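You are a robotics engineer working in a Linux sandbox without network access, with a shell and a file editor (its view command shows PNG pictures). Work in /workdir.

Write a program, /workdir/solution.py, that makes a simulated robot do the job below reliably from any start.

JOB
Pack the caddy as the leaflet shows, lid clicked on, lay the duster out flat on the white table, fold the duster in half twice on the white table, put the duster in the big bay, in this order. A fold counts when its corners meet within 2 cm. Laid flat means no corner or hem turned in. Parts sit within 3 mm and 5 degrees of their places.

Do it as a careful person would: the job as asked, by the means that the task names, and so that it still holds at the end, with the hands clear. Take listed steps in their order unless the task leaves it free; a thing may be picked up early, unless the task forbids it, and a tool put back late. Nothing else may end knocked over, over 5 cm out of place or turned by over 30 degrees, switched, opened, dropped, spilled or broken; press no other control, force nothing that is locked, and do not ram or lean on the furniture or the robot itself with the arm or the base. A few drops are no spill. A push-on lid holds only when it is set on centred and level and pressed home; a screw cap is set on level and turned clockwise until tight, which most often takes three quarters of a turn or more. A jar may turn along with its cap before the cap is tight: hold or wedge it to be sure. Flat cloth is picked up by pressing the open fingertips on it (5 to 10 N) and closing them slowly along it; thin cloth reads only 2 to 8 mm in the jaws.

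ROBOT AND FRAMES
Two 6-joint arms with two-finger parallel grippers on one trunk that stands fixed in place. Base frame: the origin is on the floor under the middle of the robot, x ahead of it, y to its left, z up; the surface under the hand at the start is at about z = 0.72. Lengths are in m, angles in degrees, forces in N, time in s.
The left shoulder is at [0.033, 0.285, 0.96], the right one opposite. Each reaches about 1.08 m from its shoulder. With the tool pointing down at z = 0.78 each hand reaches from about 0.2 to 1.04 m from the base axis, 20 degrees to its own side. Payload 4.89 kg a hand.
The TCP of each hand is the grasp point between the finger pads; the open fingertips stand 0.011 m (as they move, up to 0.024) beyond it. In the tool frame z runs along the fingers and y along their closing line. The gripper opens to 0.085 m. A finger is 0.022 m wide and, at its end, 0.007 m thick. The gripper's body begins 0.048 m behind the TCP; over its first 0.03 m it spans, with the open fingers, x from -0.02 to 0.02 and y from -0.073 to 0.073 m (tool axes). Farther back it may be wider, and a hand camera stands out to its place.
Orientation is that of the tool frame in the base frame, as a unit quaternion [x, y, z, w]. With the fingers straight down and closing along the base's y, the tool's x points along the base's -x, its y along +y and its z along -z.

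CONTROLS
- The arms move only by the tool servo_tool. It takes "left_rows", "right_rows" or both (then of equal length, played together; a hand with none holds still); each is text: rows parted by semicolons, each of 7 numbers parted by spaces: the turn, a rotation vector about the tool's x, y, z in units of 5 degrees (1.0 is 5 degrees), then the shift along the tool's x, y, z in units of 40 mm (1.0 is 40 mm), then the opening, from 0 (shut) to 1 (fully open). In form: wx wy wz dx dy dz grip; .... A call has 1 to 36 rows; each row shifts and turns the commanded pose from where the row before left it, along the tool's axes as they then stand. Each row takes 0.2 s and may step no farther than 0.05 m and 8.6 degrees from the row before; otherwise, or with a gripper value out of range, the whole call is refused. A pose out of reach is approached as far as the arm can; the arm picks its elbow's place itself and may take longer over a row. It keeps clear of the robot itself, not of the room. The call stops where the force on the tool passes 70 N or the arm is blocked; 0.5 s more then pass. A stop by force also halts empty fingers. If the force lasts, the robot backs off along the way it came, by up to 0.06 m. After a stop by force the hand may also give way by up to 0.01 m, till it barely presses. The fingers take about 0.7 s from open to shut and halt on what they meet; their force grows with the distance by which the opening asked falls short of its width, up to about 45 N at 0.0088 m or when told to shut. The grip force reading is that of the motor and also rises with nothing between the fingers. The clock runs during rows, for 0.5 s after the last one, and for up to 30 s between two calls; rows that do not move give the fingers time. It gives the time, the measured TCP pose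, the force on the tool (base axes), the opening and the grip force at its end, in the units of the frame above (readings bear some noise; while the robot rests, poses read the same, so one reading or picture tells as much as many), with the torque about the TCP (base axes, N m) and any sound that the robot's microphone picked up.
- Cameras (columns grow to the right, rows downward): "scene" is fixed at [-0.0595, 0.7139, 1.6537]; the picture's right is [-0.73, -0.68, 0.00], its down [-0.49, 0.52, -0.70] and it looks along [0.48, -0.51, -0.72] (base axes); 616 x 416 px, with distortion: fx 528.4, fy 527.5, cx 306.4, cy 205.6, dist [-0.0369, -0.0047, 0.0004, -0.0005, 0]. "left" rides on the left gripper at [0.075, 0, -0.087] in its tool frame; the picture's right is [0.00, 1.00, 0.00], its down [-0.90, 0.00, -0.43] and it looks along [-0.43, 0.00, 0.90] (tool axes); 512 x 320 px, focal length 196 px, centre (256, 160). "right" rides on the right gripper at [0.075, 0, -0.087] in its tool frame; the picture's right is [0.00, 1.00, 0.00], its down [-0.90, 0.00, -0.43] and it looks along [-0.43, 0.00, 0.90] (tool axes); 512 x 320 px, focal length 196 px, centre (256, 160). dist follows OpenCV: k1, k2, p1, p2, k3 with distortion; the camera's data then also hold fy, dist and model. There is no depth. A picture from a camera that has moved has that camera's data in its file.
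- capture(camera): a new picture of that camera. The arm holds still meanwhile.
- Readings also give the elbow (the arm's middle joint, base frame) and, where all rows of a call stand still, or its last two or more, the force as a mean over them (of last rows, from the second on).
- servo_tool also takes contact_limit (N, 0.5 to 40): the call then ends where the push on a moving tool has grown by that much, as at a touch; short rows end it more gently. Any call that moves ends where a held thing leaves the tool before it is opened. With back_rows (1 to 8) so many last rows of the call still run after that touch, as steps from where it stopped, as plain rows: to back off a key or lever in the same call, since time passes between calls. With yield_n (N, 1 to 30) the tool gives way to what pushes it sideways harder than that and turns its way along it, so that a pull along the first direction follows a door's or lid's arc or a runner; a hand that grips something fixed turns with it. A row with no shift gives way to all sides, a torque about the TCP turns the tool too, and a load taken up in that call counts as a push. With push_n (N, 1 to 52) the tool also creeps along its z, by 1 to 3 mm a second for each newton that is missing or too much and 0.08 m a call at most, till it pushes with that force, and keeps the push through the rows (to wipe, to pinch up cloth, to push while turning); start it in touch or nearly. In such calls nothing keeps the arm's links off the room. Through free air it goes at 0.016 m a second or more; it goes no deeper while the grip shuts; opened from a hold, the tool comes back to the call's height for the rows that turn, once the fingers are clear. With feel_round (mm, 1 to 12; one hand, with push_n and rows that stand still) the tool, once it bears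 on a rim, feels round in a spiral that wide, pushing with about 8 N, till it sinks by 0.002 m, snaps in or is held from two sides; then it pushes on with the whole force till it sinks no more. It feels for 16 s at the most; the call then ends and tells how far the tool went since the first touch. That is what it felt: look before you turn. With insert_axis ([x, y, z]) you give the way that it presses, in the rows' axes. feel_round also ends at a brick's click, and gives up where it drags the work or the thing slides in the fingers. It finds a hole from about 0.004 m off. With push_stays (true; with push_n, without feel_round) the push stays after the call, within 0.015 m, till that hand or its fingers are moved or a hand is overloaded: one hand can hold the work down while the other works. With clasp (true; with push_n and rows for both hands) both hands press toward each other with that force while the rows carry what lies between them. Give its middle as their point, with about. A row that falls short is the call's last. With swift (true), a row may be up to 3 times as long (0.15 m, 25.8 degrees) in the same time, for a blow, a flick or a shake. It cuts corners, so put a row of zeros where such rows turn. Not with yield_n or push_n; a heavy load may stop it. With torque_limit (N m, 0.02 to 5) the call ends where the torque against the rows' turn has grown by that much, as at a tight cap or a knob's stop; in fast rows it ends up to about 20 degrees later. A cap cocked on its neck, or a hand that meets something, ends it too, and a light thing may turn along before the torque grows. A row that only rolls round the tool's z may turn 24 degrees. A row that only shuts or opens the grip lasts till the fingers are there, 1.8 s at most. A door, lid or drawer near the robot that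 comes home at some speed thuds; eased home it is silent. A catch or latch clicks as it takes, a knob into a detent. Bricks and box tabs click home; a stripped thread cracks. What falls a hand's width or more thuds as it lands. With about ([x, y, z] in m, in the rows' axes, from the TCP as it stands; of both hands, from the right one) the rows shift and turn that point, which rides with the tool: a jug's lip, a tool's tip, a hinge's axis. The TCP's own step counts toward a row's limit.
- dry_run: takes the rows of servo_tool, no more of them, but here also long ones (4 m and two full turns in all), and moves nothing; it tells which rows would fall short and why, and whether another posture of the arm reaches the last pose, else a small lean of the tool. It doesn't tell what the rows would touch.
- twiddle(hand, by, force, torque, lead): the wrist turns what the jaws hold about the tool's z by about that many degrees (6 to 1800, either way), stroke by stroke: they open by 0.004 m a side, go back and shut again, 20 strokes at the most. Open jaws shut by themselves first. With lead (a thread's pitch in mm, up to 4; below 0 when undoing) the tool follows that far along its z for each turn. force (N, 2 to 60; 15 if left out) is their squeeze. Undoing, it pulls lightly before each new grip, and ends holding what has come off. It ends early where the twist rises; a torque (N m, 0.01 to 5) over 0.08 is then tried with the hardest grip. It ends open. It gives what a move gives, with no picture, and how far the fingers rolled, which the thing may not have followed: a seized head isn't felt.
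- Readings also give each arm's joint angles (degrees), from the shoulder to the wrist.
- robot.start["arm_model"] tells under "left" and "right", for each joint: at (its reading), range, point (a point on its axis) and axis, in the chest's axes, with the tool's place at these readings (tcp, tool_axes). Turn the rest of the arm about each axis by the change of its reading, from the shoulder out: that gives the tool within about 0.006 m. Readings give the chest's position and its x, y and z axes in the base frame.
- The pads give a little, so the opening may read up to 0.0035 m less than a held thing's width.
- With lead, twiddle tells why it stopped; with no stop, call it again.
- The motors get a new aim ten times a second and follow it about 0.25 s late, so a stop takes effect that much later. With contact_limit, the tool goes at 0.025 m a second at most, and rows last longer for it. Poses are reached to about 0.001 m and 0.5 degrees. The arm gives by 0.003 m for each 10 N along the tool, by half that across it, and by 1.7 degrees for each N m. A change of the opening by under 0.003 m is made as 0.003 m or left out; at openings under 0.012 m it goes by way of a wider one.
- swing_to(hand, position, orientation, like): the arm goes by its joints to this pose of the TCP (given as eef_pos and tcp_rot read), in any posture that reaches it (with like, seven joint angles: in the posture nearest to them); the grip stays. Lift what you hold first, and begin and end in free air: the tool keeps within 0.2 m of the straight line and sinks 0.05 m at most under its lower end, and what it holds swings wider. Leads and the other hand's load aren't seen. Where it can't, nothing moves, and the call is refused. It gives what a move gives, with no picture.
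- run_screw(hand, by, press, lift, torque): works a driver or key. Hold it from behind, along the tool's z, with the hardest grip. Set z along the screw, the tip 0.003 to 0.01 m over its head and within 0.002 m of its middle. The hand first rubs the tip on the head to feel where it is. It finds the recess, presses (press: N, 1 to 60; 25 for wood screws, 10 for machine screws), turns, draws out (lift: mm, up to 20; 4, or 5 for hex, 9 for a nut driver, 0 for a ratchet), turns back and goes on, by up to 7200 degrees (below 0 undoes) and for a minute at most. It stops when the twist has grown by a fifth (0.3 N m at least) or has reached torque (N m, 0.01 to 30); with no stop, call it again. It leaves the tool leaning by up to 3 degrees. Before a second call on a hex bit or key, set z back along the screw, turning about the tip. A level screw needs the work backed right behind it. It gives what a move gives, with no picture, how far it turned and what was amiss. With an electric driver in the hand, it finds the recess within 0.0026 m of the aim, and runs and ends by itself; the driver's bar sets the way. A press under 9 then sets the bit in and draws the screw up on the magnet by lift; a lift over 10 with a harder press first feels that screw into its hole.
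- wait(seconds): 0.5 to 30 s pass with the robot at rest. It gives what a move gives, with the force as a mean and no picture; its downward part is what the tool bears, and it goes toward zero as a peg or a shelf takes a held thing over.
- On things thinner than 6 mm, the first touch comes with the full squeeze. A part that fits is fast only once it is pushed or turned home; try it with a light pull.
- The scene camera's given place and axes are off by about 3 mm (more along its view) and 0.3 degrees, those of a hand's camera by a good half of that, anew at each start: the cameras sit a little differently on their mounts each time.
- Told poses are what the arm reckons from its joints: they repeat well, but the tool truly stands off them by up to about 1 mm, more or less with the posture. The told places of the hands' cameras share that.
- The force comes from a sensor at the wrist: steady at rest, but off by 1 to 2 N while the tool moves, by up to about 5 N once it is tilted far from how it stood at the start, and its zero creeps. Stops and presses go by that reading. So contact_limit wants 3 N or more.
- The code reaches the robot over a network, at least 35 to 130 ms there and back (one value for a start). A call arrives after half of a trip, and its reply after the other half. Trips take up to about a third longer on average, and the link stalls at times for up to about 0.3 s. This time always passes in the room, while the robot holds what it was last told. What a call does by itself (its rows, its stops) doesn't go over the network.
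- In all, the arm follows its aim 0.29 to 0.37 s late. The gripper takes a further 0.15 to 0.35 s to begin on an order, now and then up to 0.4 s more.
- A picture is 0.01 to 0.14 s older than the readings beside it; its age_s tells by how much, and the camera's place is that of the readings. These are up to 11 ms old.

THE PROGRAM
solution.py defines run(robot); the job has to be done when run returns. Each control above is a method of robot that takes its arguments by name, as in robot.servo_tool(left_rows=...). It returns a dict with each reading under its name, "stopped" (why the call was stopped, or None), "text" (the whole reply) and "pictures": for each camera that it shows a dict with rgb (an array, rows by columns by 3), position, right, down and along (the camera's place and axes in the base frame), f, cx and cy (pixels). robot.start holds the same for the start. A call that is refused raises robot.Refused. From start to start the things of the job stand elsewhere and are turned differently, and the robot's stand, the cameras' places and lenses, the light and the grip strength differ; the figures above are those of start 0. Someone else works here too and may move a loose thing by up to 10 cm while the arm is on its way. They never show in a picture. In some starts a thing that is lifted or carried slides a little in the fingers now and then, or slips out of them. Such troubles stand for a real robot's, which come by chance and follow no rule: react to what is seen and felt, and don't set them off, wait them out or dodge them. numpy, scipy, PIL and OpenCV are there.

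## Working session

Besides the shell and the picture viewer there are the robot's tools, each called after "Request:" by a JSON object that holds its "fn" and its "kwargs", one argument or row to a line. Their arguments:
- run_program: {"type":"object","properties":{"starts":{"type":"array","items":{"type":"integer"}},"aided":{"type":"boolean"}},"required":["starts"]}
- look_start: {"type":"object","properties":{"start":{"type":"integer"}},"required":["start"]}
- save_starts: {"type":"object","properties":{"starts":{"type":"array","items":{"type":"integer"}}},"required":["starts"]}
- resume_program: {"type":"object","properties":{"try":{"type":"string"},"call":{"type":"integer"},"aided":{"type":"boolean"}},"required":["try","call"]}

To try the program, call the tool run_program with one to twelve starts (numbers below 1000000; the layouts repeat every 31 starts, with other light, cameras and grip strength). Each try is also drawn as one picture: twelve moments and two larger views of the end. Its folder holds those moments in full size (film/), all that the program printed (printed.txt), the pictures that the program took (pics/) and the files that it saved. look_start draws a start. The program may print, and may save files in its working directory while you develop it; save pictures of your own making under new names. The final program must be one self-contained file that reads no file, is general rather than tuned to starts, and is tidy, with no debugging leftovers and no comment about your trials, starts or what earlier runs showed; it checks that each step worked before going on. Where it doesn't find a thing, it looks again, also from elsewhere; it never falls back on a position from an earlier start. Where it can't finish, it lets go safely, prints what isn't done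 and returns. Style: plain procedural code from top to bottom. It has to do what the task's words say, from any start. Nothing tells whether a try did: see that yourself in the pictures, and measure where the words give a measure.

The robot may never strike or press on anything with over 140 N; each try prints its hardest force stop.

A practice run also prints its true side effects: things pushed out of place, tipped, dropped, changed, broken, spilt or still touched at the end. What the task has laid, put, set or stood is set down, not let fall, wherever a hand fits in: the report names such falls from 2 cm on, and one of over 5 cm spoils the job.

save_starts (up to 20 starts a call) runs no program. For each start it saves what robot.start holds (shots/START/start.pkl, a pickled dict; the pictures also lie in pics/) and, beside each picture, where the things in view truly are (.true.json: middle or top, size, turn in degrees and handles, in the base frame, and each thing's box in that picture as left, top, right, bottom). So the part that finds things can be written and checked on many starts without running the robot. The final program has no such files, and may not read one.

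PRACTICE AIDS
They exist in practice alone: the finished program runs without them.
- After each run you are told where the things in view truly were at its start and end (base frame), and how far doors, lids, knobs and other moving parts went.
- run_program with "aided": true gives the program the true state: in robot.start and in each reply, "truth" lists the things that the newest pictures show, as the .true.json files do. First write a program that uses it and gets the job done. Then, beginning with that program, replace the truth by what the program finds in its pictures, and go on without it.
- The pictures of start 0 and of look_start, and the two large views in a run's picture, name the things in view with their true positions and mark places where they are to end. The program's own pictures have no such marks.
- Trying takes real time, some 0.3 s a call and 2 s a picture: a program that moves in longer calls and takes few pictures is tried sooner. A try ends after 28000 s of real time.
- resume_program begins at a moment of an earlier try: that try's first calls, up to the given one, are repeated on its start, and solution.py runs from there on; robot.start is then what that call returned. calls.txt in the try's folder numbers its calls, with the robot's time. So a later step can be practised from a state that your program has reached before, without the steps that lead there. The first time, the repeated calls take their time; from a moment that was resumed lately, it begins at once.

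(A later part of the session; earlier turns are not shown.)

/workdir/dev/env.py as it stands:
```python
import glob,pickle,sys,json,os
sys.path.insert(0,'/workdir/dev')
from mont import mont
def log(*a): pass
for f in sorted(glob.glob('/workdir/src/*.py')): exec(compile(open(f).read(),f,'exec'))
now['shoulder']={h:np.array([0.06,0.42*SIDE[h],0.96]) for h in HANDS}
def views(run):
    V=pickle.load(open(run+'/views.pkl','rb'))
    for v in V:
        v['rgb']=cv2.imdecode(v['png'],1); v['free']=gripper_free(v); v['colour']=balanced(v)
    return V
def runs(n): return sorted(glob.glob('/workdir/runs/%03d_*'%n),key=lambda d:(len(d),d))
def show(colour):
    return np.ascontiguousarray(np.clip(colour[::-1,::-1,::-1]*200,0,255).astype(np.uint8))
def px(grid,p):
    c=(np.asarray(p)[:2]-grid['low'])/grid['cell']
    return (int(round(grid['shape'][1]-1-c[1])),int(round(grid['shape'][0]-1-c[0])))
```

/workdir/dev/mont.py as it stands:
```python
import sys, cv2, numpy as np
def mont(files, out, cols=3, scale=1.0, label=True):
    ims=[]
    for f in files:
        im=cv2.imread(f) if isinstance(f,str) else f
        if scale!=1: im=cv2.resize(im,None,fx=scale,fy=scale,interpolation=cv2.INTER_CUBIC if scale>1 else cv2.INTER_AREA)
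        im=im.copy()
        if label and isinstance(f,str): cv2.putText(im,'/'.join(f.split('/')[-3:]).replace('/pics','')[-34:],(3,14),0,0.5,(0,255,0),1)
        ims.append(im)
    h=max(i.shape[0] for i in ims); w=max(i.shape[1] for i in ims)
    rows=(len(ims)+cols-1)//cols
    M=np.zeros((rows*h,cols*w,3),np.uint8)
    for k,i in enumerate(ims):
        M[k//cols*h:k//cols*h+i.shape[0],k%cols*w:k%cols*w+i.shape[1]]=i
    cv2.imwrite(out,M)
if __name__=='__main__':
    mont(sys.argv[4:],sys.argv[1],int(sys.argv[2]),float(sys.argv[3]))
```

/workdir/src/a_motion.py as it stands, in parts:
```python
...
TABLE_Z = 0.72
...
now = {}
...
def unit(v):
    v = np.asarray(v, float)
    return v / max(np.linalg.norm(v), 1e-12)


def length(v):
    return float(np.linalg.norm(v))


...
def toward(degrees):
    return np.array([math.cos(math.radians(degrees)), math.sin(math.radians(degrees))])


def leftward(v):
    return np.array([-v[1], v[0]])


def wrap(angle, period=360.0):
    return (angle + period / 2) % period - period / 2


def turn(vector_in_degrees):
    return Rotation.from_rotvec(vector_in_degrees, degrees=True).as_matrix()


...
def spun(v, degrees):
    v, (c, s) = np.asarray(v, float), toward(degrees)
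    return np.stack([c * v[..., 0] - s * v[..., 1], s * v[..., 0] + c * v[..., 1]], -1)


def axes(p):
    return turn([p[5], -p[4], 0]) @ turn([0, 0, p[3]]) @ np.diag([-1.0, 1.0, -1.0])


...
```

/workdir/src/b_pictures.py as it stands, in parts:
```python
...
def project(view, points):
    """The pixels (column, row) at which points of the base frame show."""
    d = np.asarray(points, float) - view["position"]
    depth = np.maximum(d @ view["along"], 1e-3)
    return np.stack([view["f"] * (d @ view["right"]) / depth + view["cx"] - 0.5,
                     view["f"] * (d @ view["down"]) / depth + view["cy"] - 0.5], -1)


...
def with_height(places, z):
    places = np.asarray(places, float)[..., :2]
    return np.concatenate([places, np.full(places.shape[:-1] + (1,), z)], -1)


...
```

```bash
cd /workdir && sed -n 1,22p runs/011_start0/log.txt | cut -c1-330; echo; tail -22 runs/011_start24/log.txt | grep '^#' | cut -c1-260; echo; sed -n 22,42p runs/011_start20/log.txt | cut -c1-160
```

```text
#1 2.5    L9[0.4181 0.0501 1.0710|0.1 -10.1 0.1] F[0.1, 0.3, 0.0] w0.0852 R9[0.4501 -0.5696 1.0797|0.0 0.0 0.0] F[0.1, -0.1, -0.3] w0.0852
#2 capture 0 left  [[0.506, -0.272, 0.721], [0.454, -0.365, 0.721], [0.537, -0.259, 0.735], [0.399, -0.083, 0.721]] 0.21 0.779
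#3 5.0    L8[0.6395 0.0500 1.0714|0.0 -10.0 -0.2] F[0.0, 0.6, 0.0] w0.0852 R8[0.4505 -0.5705 1.0798|0.0 0.0 0.0] F[-0.1, 0.1, -0.6] w0.0852
#4 capture 1 left  [[0.506, -0.272, 0.721], [0.454, -0.365, 0.721], [0.537, -0.259, 0.735], [0.399, -0.083, 0.721]] 0.21 0.779
#5 7.1    L6[0.7948 0.0827 1.0844|-0.1 0.2 -4.9] F[0.0, 0.1, 0.5] w0.0852 R6[0.4495 -0.5702 1.0807|0.0 0.0 0.0] F[0.4, 0.0, -0.4] w0.0852
#6 capture 2 left  [[0.506, -0.272, 0.721], [0.454, -0.365, 0.721], [0.537, -0.259, 0.735], [0.399, -0.083, 0.721]] 0.21 0.779
#7 12.1 up_over   L21[0.2924 0.2089 0.8106|-0.1 -0.2 -0.1] F[-0.1, 0.5, 1.0] w0.0852
#8 capture 3 left  [[0.506, -0.272, 0.721], [0.454, -0.365, 0.721], [0.537, -0.259, 0.735], [0.399, -0.083, 0.721]] 0.21 0.779
#9 15.5 up_over   L13[0.2929 0.2095 0.8097|-90.2 0.2 -0.0] F[-0.1, 0.6, 0.1] w0.0852
#10 capture 4 left  [[0.506, -0.272, 0.721], [0.454, -0.365, 0.721], [0.537, -0.259, 0.735], [0.399, -0.083, 0.721]] 0.21 0.779
#11 21.1 up_over   L24[0.2932 0.2103 0.8102|90.2 0.1 0.2] F[-0.2, 0.2, 0.4] w0.0852
#12 capture 5 left  [[0.506, -0.272, 0.721], [0.454, -0.365, 0.721], [0.537, -0.259, 0.735], [0.399, -0.083, 0.721]] 0.21 0.779
#13 24.1 up_over   L11[0.2933 0.2107 0.8101|159.1 -0.2 -0.4] F[-0.2, 0.4, 0.1] w0.0852
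#14 capture 6 left  [[0.506, -0.272, 0.721], [0.454, -0.365, 0.721], [0.537, -0.259, 0.735], [0.399, -0.083, 0.721]] 0.21 0.779
#15 28.4 up_over   L17[0.2912 0.0297 0.7921|59.7 0.1 0.1] F[-0.3, 0.4, 0.7] w0.0852
#16 capture 7 left  [[0.506, -0.272, 0.721], [0.454, -0.365, 0.721], [0.537, -0.259, 0.735], [0.399, -0.083, 0.721]] 0.21 0.779
#17 31.2    L10[0.2921 0.0301 0.7926|0.2 -0.0 0.2] F[-0.1, 0.2, -0.1] w0.0852
#18 capture 8 left  [[0.506, -0.272, 0.721], [0.454, -0.365, 0.721], [0.537, -0.259, 0.735], [0.399, -0.083, 0.721]] 0.21 0.779
#19 32.6    L3[0.2917 0.0303 0.7934|0.2 -0.0 0.2] F[-0.1, 0.2, -0.1] w0.0744
#20 34.9  {'contact_limit': 5}  L1[0.2922 0.0298 0.7554|-0.3 -0.1 -0.3] F[0.3, 0.2, 0.6] w0.0744
#21 36.0 settle   L2[0.2920 0.0297 0.7554|0.2 0.3 -0.1] F[0.3, 0.4, 1.3] w0.0744
#22 37.1 settle   L2[0.2928 0.0301 0.7565|-0.3 0.0 0.3] F[0.1, 0.0, -0.1] w0.0744

#55 82.2 _run_code {'push_n': 14, 'feel_round': 6, 'insert_axis': [np.float64(-0.0039959640363236735), np.float64(0.004003963964324319), np.float64(0.9999840001439988)]}  L2[0.5932 0.2802 0.7588|-0.1 0.1 -0.0] F[-0.2, 0.8, 1.7] w0.0524 the left tool went since
#56 83.6 set_jaws   L1[0.5932 0.2802 0.7588|-0.1 0.0 0.0] F[0.0, 0.5, 0.2] w0.0612
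#57 84.5    L1[0.5932 0.2801 0.8003|-0.1 0.1 -0.0] F[-0.3, 0.1, -0.2] w0.0612
#58 85.8 set_jaws   L1[0.5933 0.2801 0.8005|-0.1 0.1 -0.0] F[-0.3, 0.2, -0.4] w0.0851
#59 capture 14 left  [[0.767, -0.275, 0.724], [0.752, -0.372, 0.721], [0.733, -0.254, 0.776], [0.647, -0.235, 0.725]] 0.17 0.787
#60 87.3    L3[0.5935 0.2800 0.7924|-0.1 0.0 0.0] F[-0.1, 0.2, 0.0] w0.0200
#61 89.6 _run_code {'push_n': 30}  L8[0.5934 0.2799 0.7866|-0.1 0.2 -0.1] F[-5.1, 0.1, 29.7] w0.0216 heard: snap
#62 90.5    L1[0.5923 0.2796 0.8103|0.3 -0.2 0.5] F[-0.2, 0.2, -0.2] w0.0200 stopped in row 1 (left hand): the held thing left the tool; the commanded pose is now the measured one

#22 36.3 settle   L2[0.5878 0.1769 0.7560|-0.2 -0.1 -0.1] F[0.1, 0.3, 0.0] w0.0744
#23 37.4 settle   L2[0.5881 0.1768 0.7550|-0.3 0.2 0.2] F[0.3, 0.1, 0.2] w0.0744
#24 39.1 set_jaws   L2[0.5880 0.1768 0.7551|-0.3 0.2 0.2] F[0.3, 0.2, 0.6] w0.0484
#25 40.2    L2[0.5880 0.1768 0.7551|-0.3 0.2 0.2] F[-0.1, 0.1, 0.4] w0.0484
HOLD tin 0.0484 0.1 0.0006
#26 43.3    L12[0.5913 0.4307 0.7908|0.3 -0.1 -0.1] F[-0.1, 0.3, 0.6] w0.0484
#27 capture 9 left  [[0.738, -0.048, 0.721], [0.698, -0.154, 0.721], [0.747, -0.045, 0.734], [0.596, 0.088, 0.735]] 0.2 0.791
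#28 44.3    L1[0.5938 0.4296 0.7744|-0.2 -0.1 -0.1] F[0.0, 0.2, 0.1] w0.0484
#29 45.5 settle   L2[0.5927 0.4302 0.7744|0.2 0.2 0.0] F[-0.4, 0.1, 0.2] w0.0484
#30 46.5 settle   L2[0.5926 0.4302 0.7753|0.1 0.2 0.0] F[-0.1, 0.1, 0.5] w0.0484
#31 47.6 settle   L2[0.5932 0.4295 0.7746|-0.2 -0.2 0.2] F[0.1, 0.4, 0.4] w0.0484
#32 49.0  {'contact_limit': 5}  L1[0.5931 0.4299 0.7588|0.2 -0.1 -0.2] F[-0.4, -0.5, 2.1] w0.0484
DEPTH tin -0.0019
#33 50.3 set_jaws   L1[0.5930 0.4299 0.7587|0.2 -0.1 -0.1] F[0.2, 0.2, 0.3] w0.0592
#34 51.2    L1[0.5932 0.4300 0.7981|0.2 0.0 -0.1] F[0.2, 0.1, -0.5] w0.0592
#35 52.7 set_jaws   L1[0.5933 0.4300 0.7982|0.2 0.0 -0.1] F[0.2, -0.3, -0.1] w0.0853
#36 capture 10 left  [[0.738, -0.048, 0.721], [0.698, -0.154, 0.721], [0.747, -0.045, 0.734], [0.596, 0.088, 0.735]] 0.2 0.791
SEATED tin [0.639, 0.2, 0.736] 0 [0.72, 0.753] [0.708, 0.36, 0.734]
#37 56.7 up_over   L16[0.8770 0.0962 0.7706|59.8 -0.2 0.1] F[0.1, 0.2, 0.2] w0.0853
#38 capture 11 left  [[0.738, -0.048, 0.721], [0.698, -0.154, 0.721], [0.747, -0.045, 0.734], [0.596, 0.088, 0.735]] 0.2 0.791
#39 59.4    L10[0.8785 0.0971 0.7709|0.1 -0.1 -0.1] F[0.0, 0.2, 0.3] w0.0853
```

View /workdir/runs/011_start0/film.png

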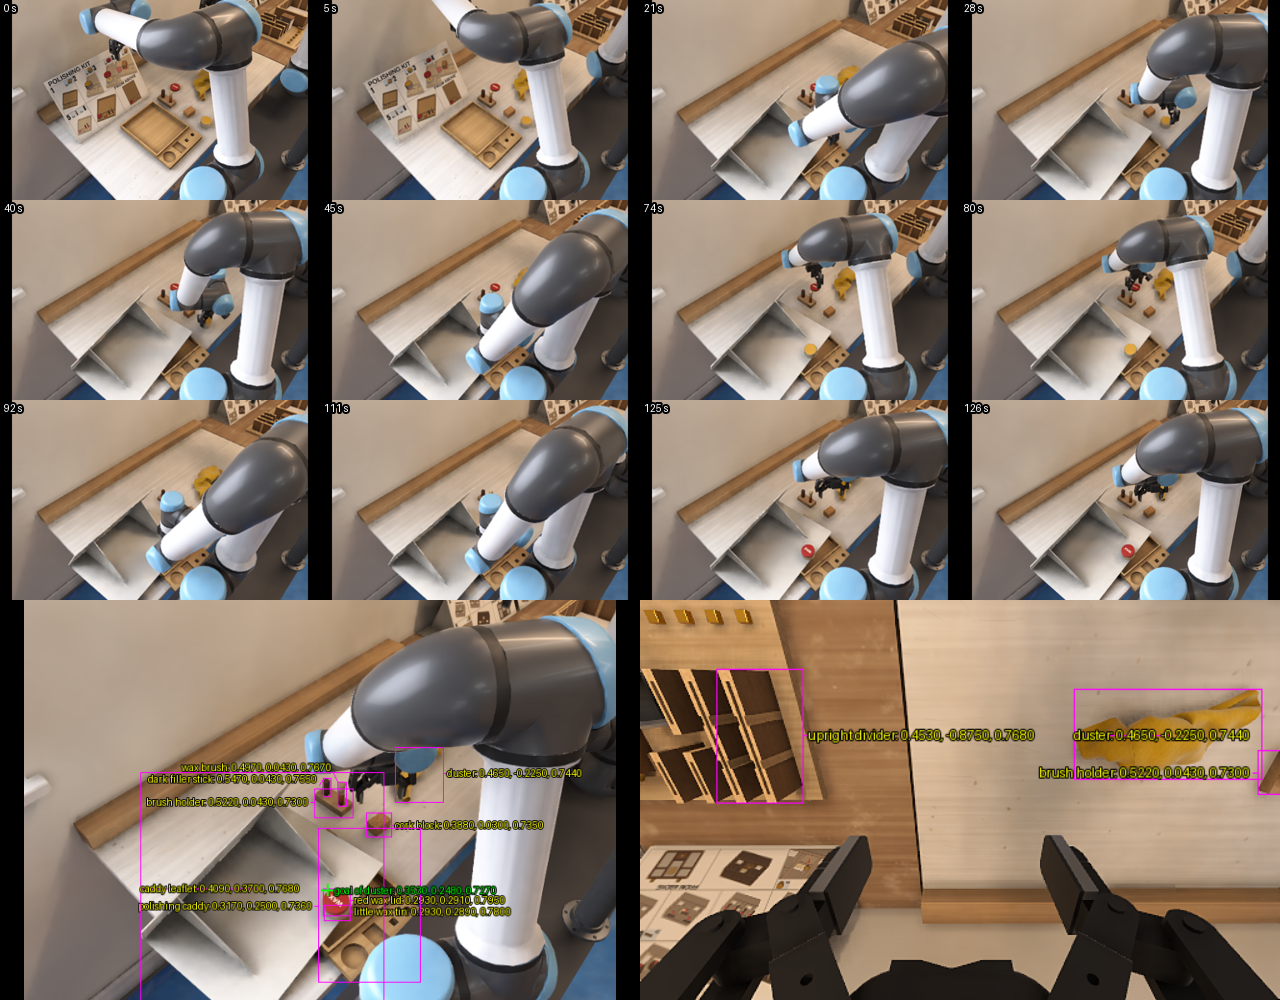

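```bash
cd /workdir
cat > dev/t.py <<'E'
from env import *
V=views('/workdir/runs/011_start29')
print([v['tag'] for v in V])
W=views('/workdir/runs/011_start20')
ims=[V[i]['rgb'][:,:,::-1] for i in (0,1,3,8,9,10,12,13,14,17,18,21,22,25,26,29)]+[W[7]['rgb'][:,:,::-1],W[8]['rgb'][:,:,::-1]]
print([W[i]['truth']['little wax tin']['centre'] for i in range(10)])
mont(ims,'/workdir/view/a.png',3,1.0)
E
python3 dev/t.py; grep -B3 -A1 "'push_n': 30" runs/011_start3/log.txt | cut -c1-200
```

```text
['survey', 'survey', 'survey', 'caddy', 'caddy', 'caddy', 'caddy', 'tin', 'tin', 'held tin', 'seated tin', 'lid', 'lid', 'held lid', 'seated lid', 'pressed', 'cork', 'cork', 'held cork', 'seated cork', 'brush', 'brush', 'held brush', 'seated brush', 'stick', 'stick', 'held stick', 'seated stick', 'packed', 'packed']
[[0.588, 0.177, 0.736], [0.588, 0.177, 0.736], [0.588, 0.177, 0.736], [0.588, 0.177, 0.736], [0.588, 0.177, 0.736], [0.588, 0.177, 0.736], [0.588, 0.177, 0.736], [0.639, 0.2, 0.736], [0.639, 0.2, 0.736], [0.639, 0.2, 0.736]]
#58 capture 14 left  [[0.736, -0.051, 0.721], [0.725, -0.161, 0.721], [0.719, -0.049, 0.765], [0.594, 0.073, 0.725]] 0.18 0.795
SEATED lid [0.593, 0.479, 0.759] 0 [0.753, 0.764] [0.708, 0.41, 0.734]
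#59 86.6    L3[0.5931 0.4800 0.7921|-0.1 0.1 -0.0] F[0.2, -0.2, 0.0] w0.0199
#60 89.0 _run_code {'push_n': 30}  L8[0.5939 0.4804 0.7875|-0.1 -0.1 0.2] F[-3.4, -1.7, 31.1] w0.0217
#61 90.0    L1[0.5921 0.4799 0.8098|-0.1 -0.3 -0.1] F[-0.1, -0.2, -0.8] w0.0199 stopped in row 1 (left hand): the held thing left the tool; the commanded pose is now the measured one
```

View /workdir/view/a.png

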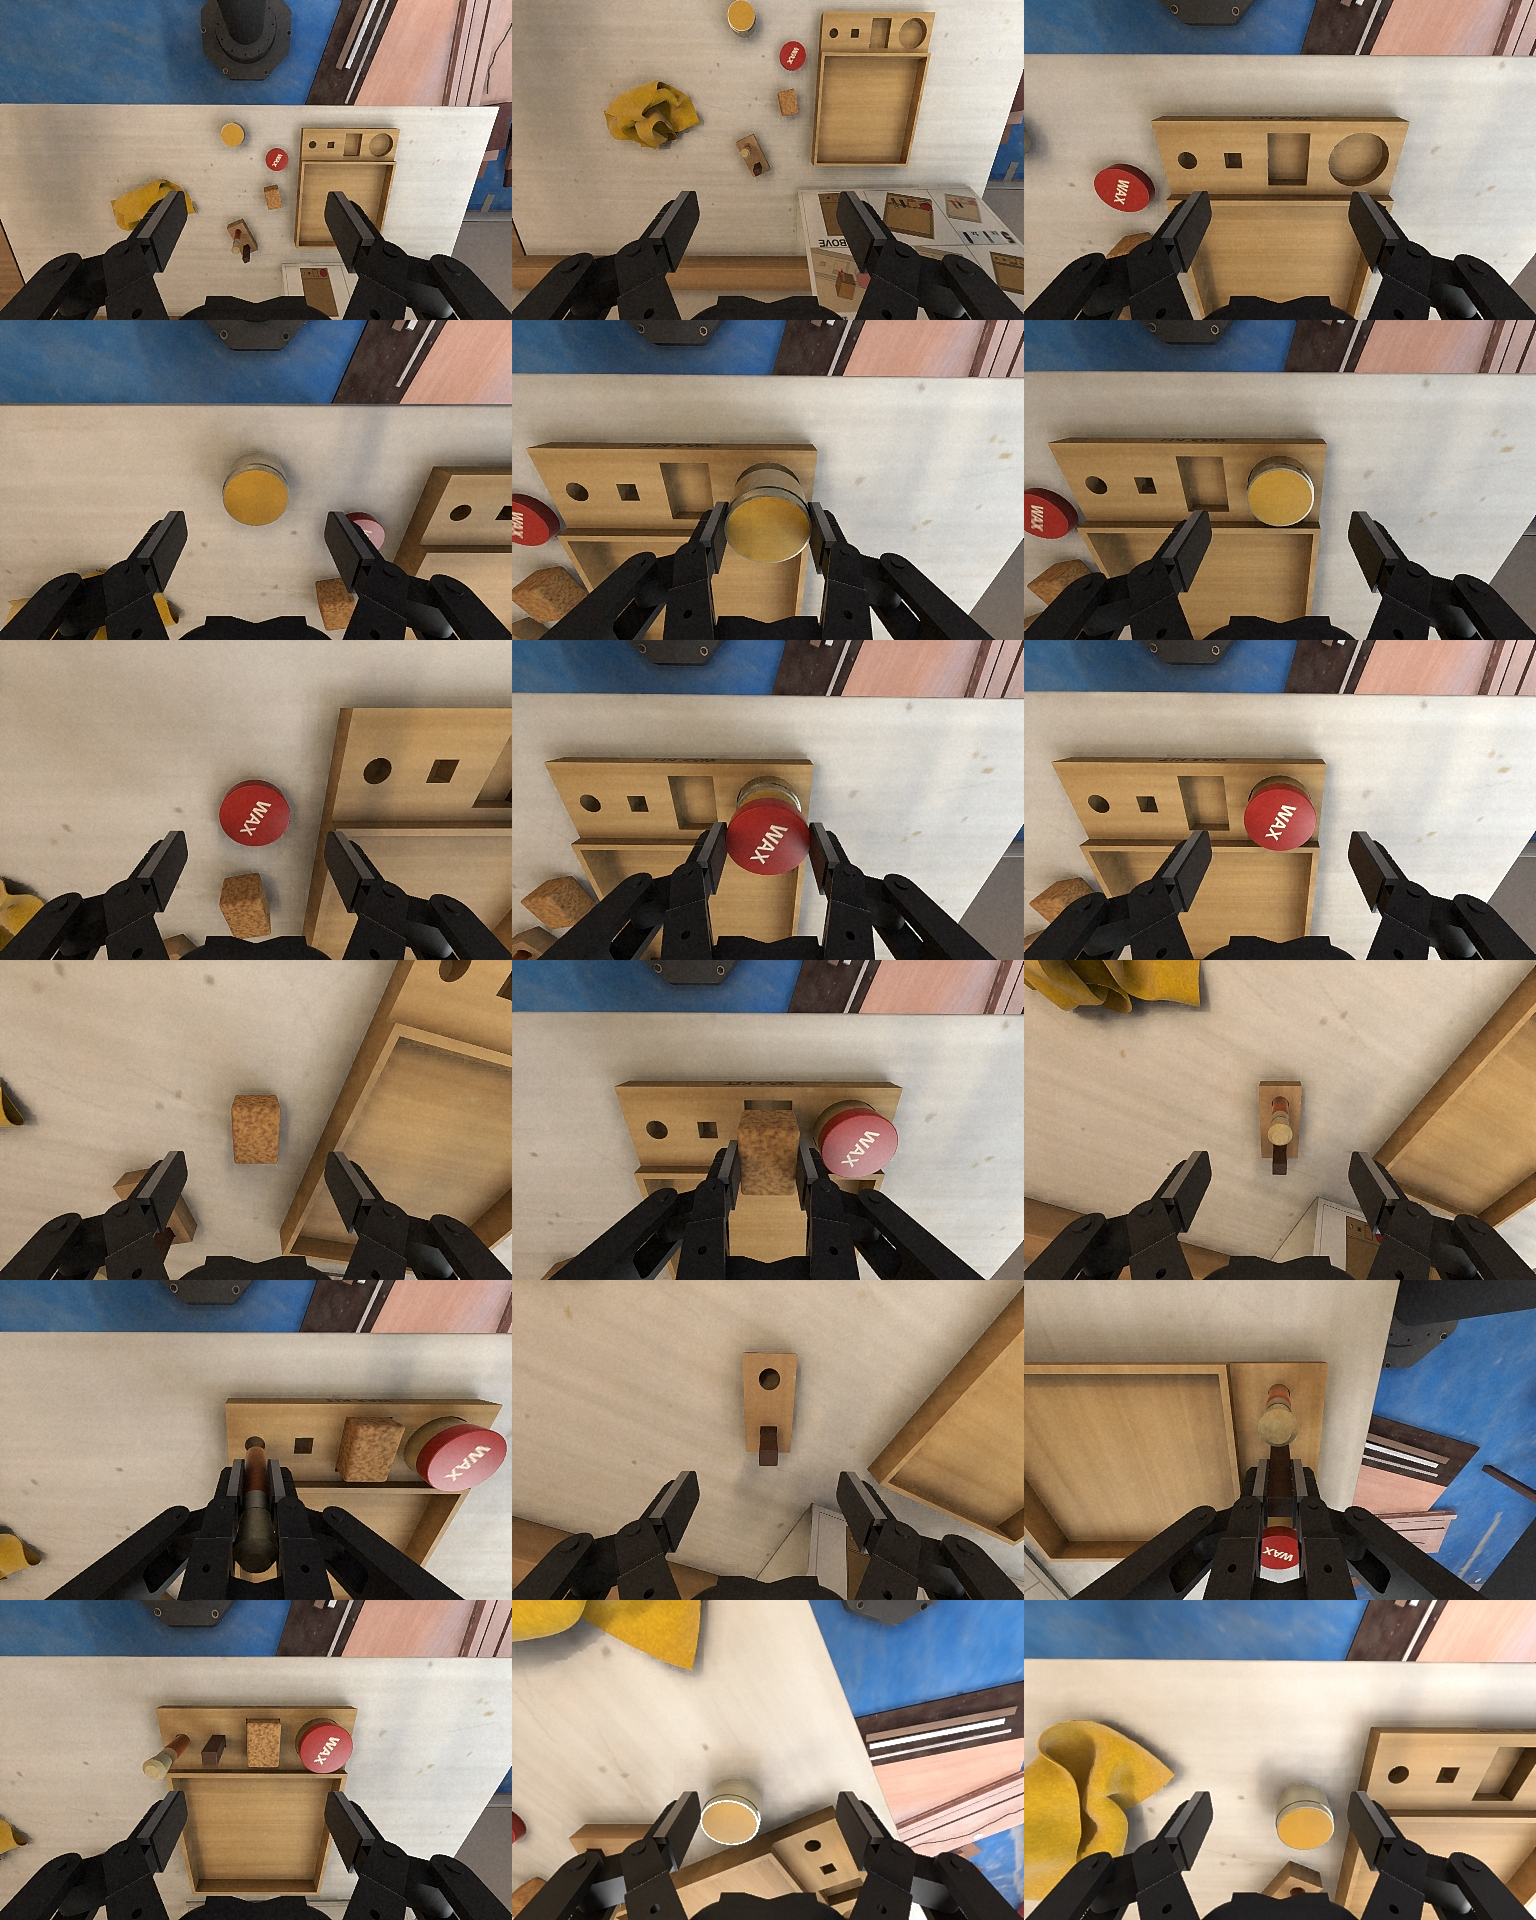

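```bash
cd /workdir && cat > dev/t.py <<'E'
from env import *
ims=[]
for s in (6,41,17):
    V=views('/workdir/runs/011_start%d'%s)
    for t,k in (('brush',0),('brush',1),('stick',0),('tin',1),('seated lid',0),('pressed',0)):
        v=[v for v in V if v['tag']==t][k]
        ims.append(cv2.resize(v['rgb'][110:230,206:306,::-1],None,fx=2.6,fy=2.6,interpolation=cv2.INTER_CUBIC))
mont(ims,'/workdir/view/a.png',6,1.0)
TN = {'tin': 'little wax tin', 'lid': 'red wax lid', 'cork': 'cork block', 'brush': 'wax brush', 'stick': 'dark filler stick', 'caddy': 'polishing caddy', 'holder': 'brush holder','duster':'duster'}
import collections
S=collections.defaultdict(list)
for d in runs(11):
    V=views(d)
    for v in V[:3]:
        T=V[2]['truth']
        for n,tn in TN.items():
            if tn not in T: continue
            t=T[tn]; c=np.array(t['centre'],float); offs=[(0,0),(.008,0),(-.008,0),(0,.008),(0,-.008)]
            if n!='duster': c[2]=t['foot_top_z'][1]
            if n=='lid': offs=[(.02,0),(-.02,0),(0,.02),(0,-.02)]
            if n in('brush','stick'): offs=[(0,0)]
            if n=='holder': offs=[spun([0.015*a,0.012*b],t['yaw']) for a in(-1,1) for b in (-1,1)]
            if n=='caddy': c[2]=0.726
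            p=np.round(project(v,c+np.c_[np.array(offs),np.zeros(len(offs))])).astype(int)
            if p.min()<0 or p[:,0].max()>511 or p[:,1].max()>319 or not v['free'][p[:,1],p[:,0]].all(): continue
            r,g,b=np.median(v['colour'][p[:,1],p[:,0]],0); S[n].append([r,(r-b)/(r+b),(r-g)/(r-b)])
for n in S: print(n,len(S[n]),np.percentile(S[n],[0,10,50,90,100],axis=0).T.round(2).tolist())
E
python3 dev/t.py
```

```text
tin 15 [[0.97, 1.0, 1.05, 1.13, 1.14], [0.35, 0.43, 0.46, 0.49, 0.52], [0.23, 0.25, 0.29, 0.31, 0.31]]
lid 17 [[0.68, 0.75, 0.87, 0.92, 1.0], [0.37, 0.42, 0.5, 0.55, 0.57], [0.92, 0.94, 0.97, 1.02, 1.03]]
cork 16 [[0.7, 0.79, 0.9, 0.96, 1.02], [0.28, 0.31, 0.33, 0.37, 0.38], [0.38, 0.43, 0.46, 0.48, 0.49]]
brush 16 [[0.85, 0.9, 0.99, 1.06, 1.11], [0.12, 0.12, 0.15, 0.17, 0.19], [0.16, 0.2, 0.24, 0.28, 0.35]]
stick 16 [[0.38, 0.38, 0.42, 0.47, 0.52], [0.1, 0.12, 0.18, 0.22, 0.28], [0.62, 0.66, 0.76, 0.87, 0.95]]
caddy 15 [[0.92, 0.97, 1.06, 1.12, 1.16], [0.16, 0.16, 0.2, 0.21, 0.23], [0.29, 0.34, 0.37, 0.41, 0.43]]
holder 17 [[0.63, 0.66, 0.73, 0.83, 0.89], [0.16, 0.19, 0.22, 0.25, 0.26], [0.42, 0.43, 0.49, 0.5, 0.53]]
duster 16 [[0.68, 0.83, 0.94, 0.97, 1.02], [0.48, 0.51, 0.61, 0.65, 0.68], [0.18, 0.19, 0.23, 0.27, 0.29]]
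```

View /workdir/view/a.png

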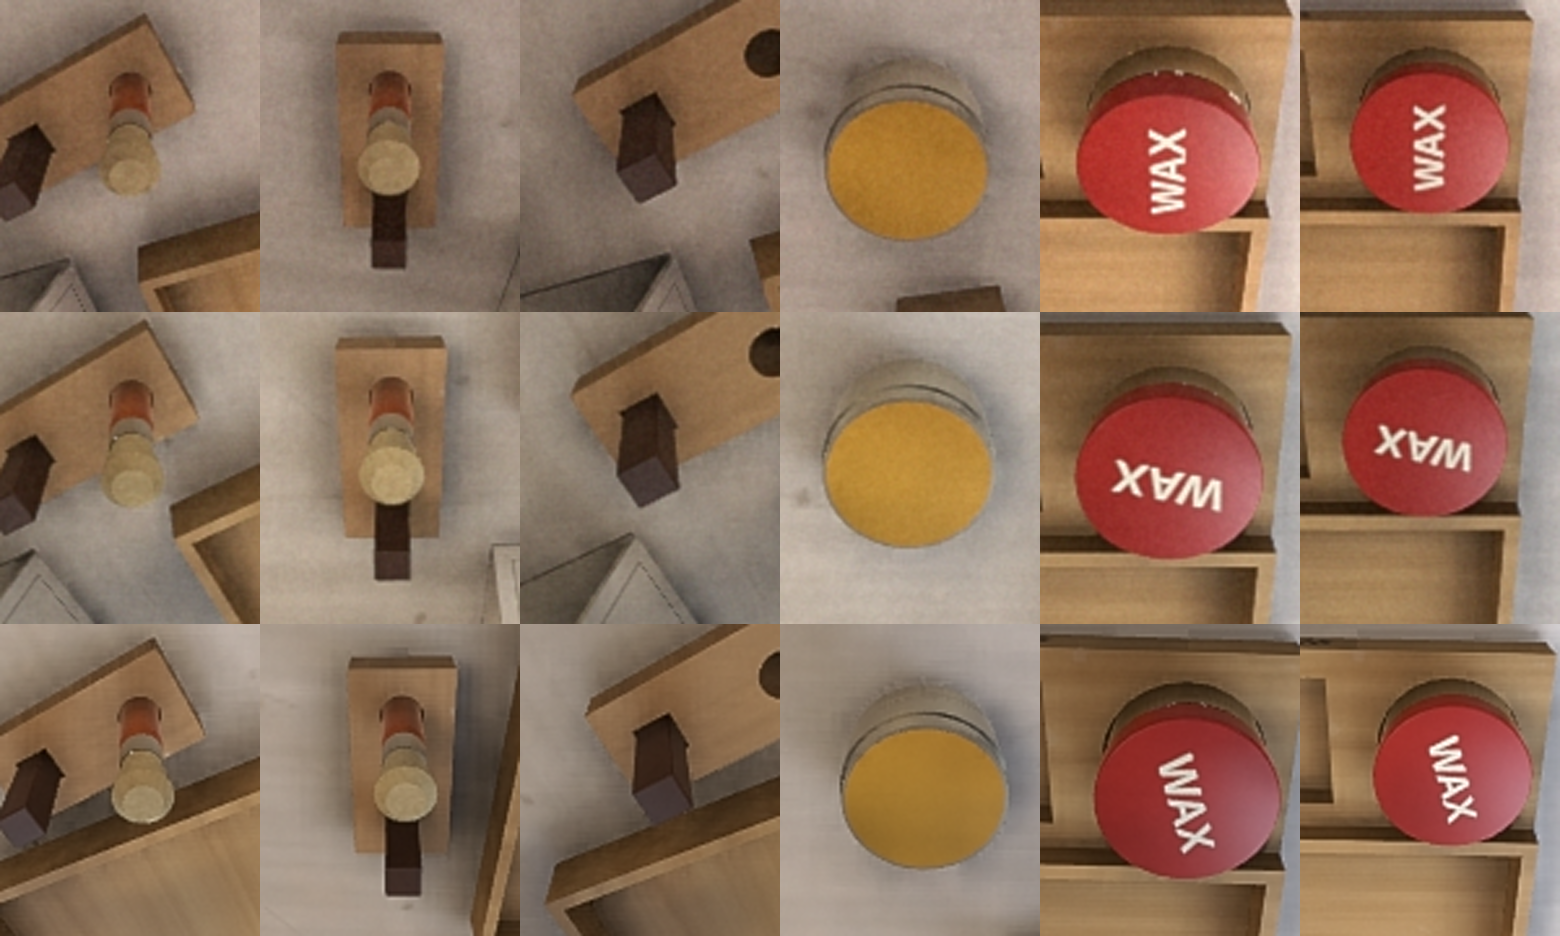

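```bash
cd /workdir && tail -12 runs/011_start20/log.txt | grep '^#' | cut -c1-200; cat > src/c_things.py <<'E'


# ---------------------------------------------------------------- the caddy and its parts
# A place is [x, y, heading of the thing's length]. The caddy's own axes run from its middle
# toward the big bay and to the left; seats are given in them.

FLOOR_Z, PLATE_Z, WALL_Z, HOLDER_Z = 0.726, 0.738, 0.748, 0.74
CADDY_SIZE, HOLDER_SIZE = (0.302, 0.212), (0.09, 0.044)
BAY_MIDDLE = (0.036, 0.0)
PLAY = 0.0012
PARTS = {
    "tin": {"size": (0.052, 0.052), "height": 0.033, "round": True, "grip": 0.016, "seat": (-0.115, 0.070), "rest": FLOOR_Z},
    "lid": {"size": (0.054, 0.054), "height": 0.011, "round": True, "grip": 0.0025, "seat": (-0.115, 0.070), "rest": 0.753},
    "cork": {"size": (0.05, 0.035), "height": 0.03, "round": False, "grip": 0.016, "seat": (-0.115, 0.007), "rest": FLOOR_Z},
    "brush": {"size": (0.016, 0.016), "height": 0.084, "round": True, "grip": 0.022, "seat": (-0.115, -0.083), "rest": FLOOR_Z},
    "stick": {"size": (0.014, 0.014), "height": 0.06, "round": False, "grip": 0.027, "seat": (-0.115, -0.042), "rest": FLOOR_Z},
}

# Mixes of red, green and blue that read higher on a thing than round it.
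WARM, RED, DARK = (1.0, 0.0, -1.0), (1.0, -1.6, 0.6), (-0.4, -0.4, -0.2)


def in_base(place, points):
    points = np.asarray(points, float)
    return np.concatenate([place[:2] + spun(points, place[2]), points[..., 2:]], -1)


def seat_of(name):
    caddy = now["places"]["caddy"]
    return np.append(in_base(caddy, PARTS[name]["seat"]), caddy[2])


def solid(size, levels, rounded=False, middle=(0.0, 0.0)):
    """The corners of an upright box or cylinder, at each of the given heights."""
    unit_shape = [toward(a) for a in range(0, 360, 6)] if rounded else [(1, 1), (-1, 1), (-1, -1), (1, -1)]
    return np.vstack([with_height(np.array(unit_shape) * size / 2 + middle, z) for z in levels])


def part_solid(name, foot, margin=0.0):
    part = PARTS[name]
    return solid(np.array(part["size"]) + 2 * margin, (foot, foot + part["height"] + margin), part["round"])


def outline_model(name, foot=TABLE_Z):
    """A thing's outlines, each as (corners, colour mix, heights at which its edges do not show)."""
    if name == "caddy":
        body = np.vstack([solid(CADDY_SIZE, (TABLE_Z, PLATE_Z)), solid((0.23, 0.212), (WALL_Z,), middle=BAY_MIDDLE)])
        return [(body, WARM, ())] + [(solid(np.array(part["size"]) + PLAY, (PLATE_Z,), part["round"], part["seat"]), DARK, ())
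                                     for part in PARTS.values() if part["rest"] == FLOOR_Z]
    if name == "holder":
        return [(solid(HOLDER_SIZE, (TABLE_Z, HOLDER_Z)), WARM, ())]
    if name == "tin":
        return [(solid((0.0488, 0.0488), (foot + 0.033,), True), WARM, ())]
    if name == "brush":
        return [(solid((0.016, 0.016), (foot + 0.02, foot + 0.042), True), RED, (foot + 0.02, foot + 0.042))]
    if name == "stick":
        return [(solid((0.014, 0.014), (foot + 0.022, foot + 0.06)), DARK, (foot + 0.022,))]
    return [(part_solid(name, foot), RED if name == "lid" else WARM, ())]


def covered(view, solids):
    """The view, with these solids counted as hiding what lies behind them."""
    hidden = np.zeros(view["free"].shape, np.uint8)
    for corners in solids:
        if ((corners - view["position"]) @ view["along"]).min() > 0.01:
            cv2.fillConvexPoly(hidden, cv2.convexHull(np.round(project(view, corners)).astype(np.int32)), 1)
    return dict(view, free=view["free"] & (hidden == 0))


def sample(picture, pixels):
    return ndimage.map_coordinates(picture.astype(np.float32), [pixels[..., 1], pixels[..., 0]], order=1)


def find_edges(view, place, model, reach):
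    """Search the picture across the model's outlines, `reach` pixels either way.

    Gives the model's points, the outward directions there, the pixels of the edges, and which were found."""
    found = []
    for corners, mix, unseen in model:
        pixels = project(view, in_base(place, corners))
        hull = cv2.convexHull(pixels.astype(np.float32), returnPoints=False)[:, 0]
        points, normals = [], []
        for i, j in zip(hull, np.roll(hull, -1)):
            span = pixels[j] - pixels[i]
            if length(span) > 2000 or (corners[i, 2] == corners[j, 2] and corners[i, 2] in unseen):
                continue
            count = max(1, int(length(span) / 2))
            shares = ((np.arange(count) + 0.5) / count)[slice(1, -1) if count > 4 else slice(None)]
            points += [corners[i] + share * (corners[j] - corners[i]) for share in shares]
            normals += [-leftward(unit(span))] * len(shares)
        if not points:
            continue
        points, normals = np.array(points), np.array(normals)
        steps = np.arange(-reach - 1.5, reach + 1.6, 0.25)
        across = project(view, in_base(place, points))[:, None] + steps[:, None] * normals[:, None]
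        shade = view["colour"] @ np.float32(mix)
        profile = sum(sample(shade, across + side * normals[:, None, ::-1] * [1, -1]) for side in (-1, 0, 1)) / 3
        drop = -ndimage.gaussian_filter1d(profile, 2.5, axis=1, order=1, mode="nearest") * 4
        best = 6 + np.argmax((drop * (1 - 0.4 * (steps / reach) ** 2))[:, 6:-6], axis=1)
        around = best[:, None] + np.arange(-4, 5)
        peak = np.take_along_axis(drop, around, 1)
        weights = np.maximum(peak - 0.6 * peak.max(1, keepdims=True), 1e-9)
        offset = (steps[around] * weights).sum(1) / weights.sum(1)
        shown = sample(view["free"], across).min(1) > 0.99
        edges = across[:, 0] + (offset - steps[0])[:, None] * normals
        found.append([values[shown] for values in (points, normals, edges, peak.max(1) > 0.015)])
    return [np.concatenate(values) for values in zip(*found)] if found else [np.zeros((0, n)) for n in (3, 2, 2)] + [np.zeros(0, bool)]


def remounted(view, error):
    """The view from a camera that sits off by this shift (m) and turn (degrees) in its own axes."""
    frame = np.stack([view["right"], view["down"], view["along"]], 1).astype(float)
    right, down, along = (frame @ turn(error[3:])).T
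    return dict(view, position=view["position"] + frame @ error[:3], right=right, down=down, along=along)


def fit_outlines(views, place, model, reaches=(6, 3, 2), mount=False):
    """Move a place (and, if asked, the camera on its mount) till the model's outlines lie on the pictures' edges.

    Gives the place, the share of its outline that was matched, and the camera's error."""
    scale = np.array([0.004, 0.004, 4.0] + [0.002] * 3 + [0.2] * 3)
    state, free = np.concatenate([place, np.zeros(6)]), 9 if mount else 3
    share = 0.0
    for reach in reaches:
        edges = [find_edges(remounted(view, state[3:]), state[:3], model, reach) for view in views]

        def moved(step):
            return state + np.pad(step, (0, 9 - free)) * scale

        def misfit(step):
            trial = moved(step)
            gaps = [((project(remounted(view, trial[3:]), in_base(trial[:3], points)) - pixels) * normals).sum(1)[sharp]
                    for view, (points, normals, pixels, sharp) in zip(views, edges)]
            return np.concatenate(gaps + [0.3 * step[:3], (trial / scale)[3:]])

        answer = least_squares(misfit, np.zeros(free), loss="cauchy", f_scale=reach / 5, diff_step=None)
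        share = np.sum(np.abs(answer.fun[:-9]) < 0.9) / max(12, sum(len(found[0]) for found in edges))
        state = moved(answer.x)
    return state[:3], share, state[3:]
E
cat > dev/pk.py <<'E'
from env import *
TN = {'tin': 'little wax tin', 'lid': 'red wax lid', 'cork': 'cork block', 'brush': 'wax brush', 'stick': 'dark filler stick', 'caddy': 'polishing caddy', 'holder': 'brush holder'}
def tp(v,n):
    t=v['truth'][TN[n]]; return np.array([*t['centre'][:2], wrap(t['yaw']+90,180 if n!='caddy' else 360)])
def draw(v,place,model,reach=2,sc=3,box=None):
    im=cv2.resize(v['rgb'][:,:,::-1],None,fx=sc,fy=sc,interpolation=cv2.INTER_CUBIC)
    P,N,E,ok=find_edges(v,place,model,reach); Q=project(v,in_base(place,P))
    for q,e,o in zip(Q,E,ok):
        cv2.circle(im,tuple(np.round((q+.5)*sc-.5).astype(int)),0,(255,0,0),-1)
        if o: cv2.circle(im,tuple(np.round((e+.5)*sc-.5).astype(int)),0,(0,255,0),-1)
    return im if box is None else im[box[1]*sc:box[3]*sc,box[0]*sc:box[2]*sc]
E
cat > dev/t.py <<'E'
from pk import *
import time
np.set_printoptions(suppress=True,linewidth=200)
ims=[]
for d in runs(11)[1:]:
    V=views(d); C=[v for v in V if v['tag']=='caddy']; t=time.time()
    M=outline_model('caddy')
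    pl,sh,err=fit_outlines(C,tp(C[0],'caddy'),M,mount=True)
    print(d[-7:],((pl-tp(C[0],'caddy'))*[1e3,1e3,1]).round(2),round(sh,2),(err*[1e3,1e3,1e3,1,1,1]).round(2),round(time.time()-t,1))
    C=[remounted(v,err) for v in C]
    # each pocket on its own
    out=[]
    for m in M[1:]:
        rows=[];rhs=[]
        for v in C:
            P,N,E,ok=find_edges(v,pl,[m],2); P,N,E=P[ok],N[ok],E[ok]; c=m[0].mean(0); h=np.ptp(m[0],axis=0)+[0,0,1]
            f=lambda P:((project(v,in_base(pl,P))-E)*N).sum(1)
            rows.append(np.stack([f(P+d)-f(P) for d in ([1e-3,0,0],[0,1e-3,0],(P-c)/h*[1e-3,0,0],(P-c)/h*[0,1e-3,0])],1)); rhs.append(f(P))
        A=np.vstack(rows);b=np.concatenate(rhs)
        out+=list(least_squares(lambda x:A@x+b,np.zeros(4),loss='cauchy',f_scale=0.3).x)
    print('    ',np.round(out,2))
    if len(ims)<2: ims.append(draw(C[0],pl,M,box=(110,90,430,220),sc=4))
mont(ims,'/workdir/view/a.png',1,1.0)
E
python3 dev/t.py
```

```text
_start3 [-0.22 -1.19  0.06] 0.89 [-2.5  -0.93 -4.73 -0.27 -0.02 -0.02] 0.4
     [-0.04  0.02 -0.15 -0.23  0.01  0.01  0.14  0.17 -0.02 -0.1  -0.83 -0.71 -0.01 -0.04 -0.68 -0.45]
_start6 [-0.38  0.94 -0.08] 0.89 [ 0.83 -0.38 -4.28  0.12 -0.16 -0.02] 0.4
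     [-0.07  0.01 -0.13 -0.11 -0.03  0.06  0.14  0.05 -0.03  0.04 -0.61 -0.67  0.1  -0.01 -0.59 -0.44]
start17 [-0.75  1.04  0.06] 0.89 [-3.57 -0.82 -3.12 -0.02 -0.01 -0.2 ] 0.4
     [-0.06  0.01 -0.02  0.02  0.04  0.04  0.17  0.23 -0.   -0.05 -0.49 -0.39 -0.06 -0.03 -0.39 -0.18]
start20 [ 0.55 -0.12 -0.18] 0.89 [-0.57 -0.73 -1.46  0.08  0.06  0.01] 0.4
     [ 0.01  0.02  0.06 -0.01  0.03  0.01  0.3   0.24  0.01 -0.06 -0.46 -0.39 -0.05 -0.02 -0.21 -0.31]
start24 [ 1.85 -2.08 -0.14] 0.88 [-0.63  0.5   0.24 -0.12  0.08  0.02] 0.4
     [-0.06 -0.02 -0.05 -0.14 -0.02  0.06  0.24  0.11 -0.04 -0.01 -0.6  -0.42 -0.04 -0.03 -0.49 -0.35]
start29 [-0.3   0.16 -0.28] 0.88 [ 0.12 -0.57  1.5   0.03 -0.08 -0.02] 0.4
     [-0.02 -0.    0.08  0.03 -0.02  0.03  0.41  0.25  0.03 -0.04 -0.32 -0.25 -0.01 -0.01 -0.16 -0.11]
start41 [ 0.21 -1.03  0.05] 0.88 [ 0.54  1.47  1.09 -0.12 -0.03 -0.01] 0.4
     [-0.07  0.   -0.09 -0.02  0.01  0.09  0.25  0.01  0.07 -0.07 -0.6  -0.44  0.02 -0.06 -0.31 -0.38]
```

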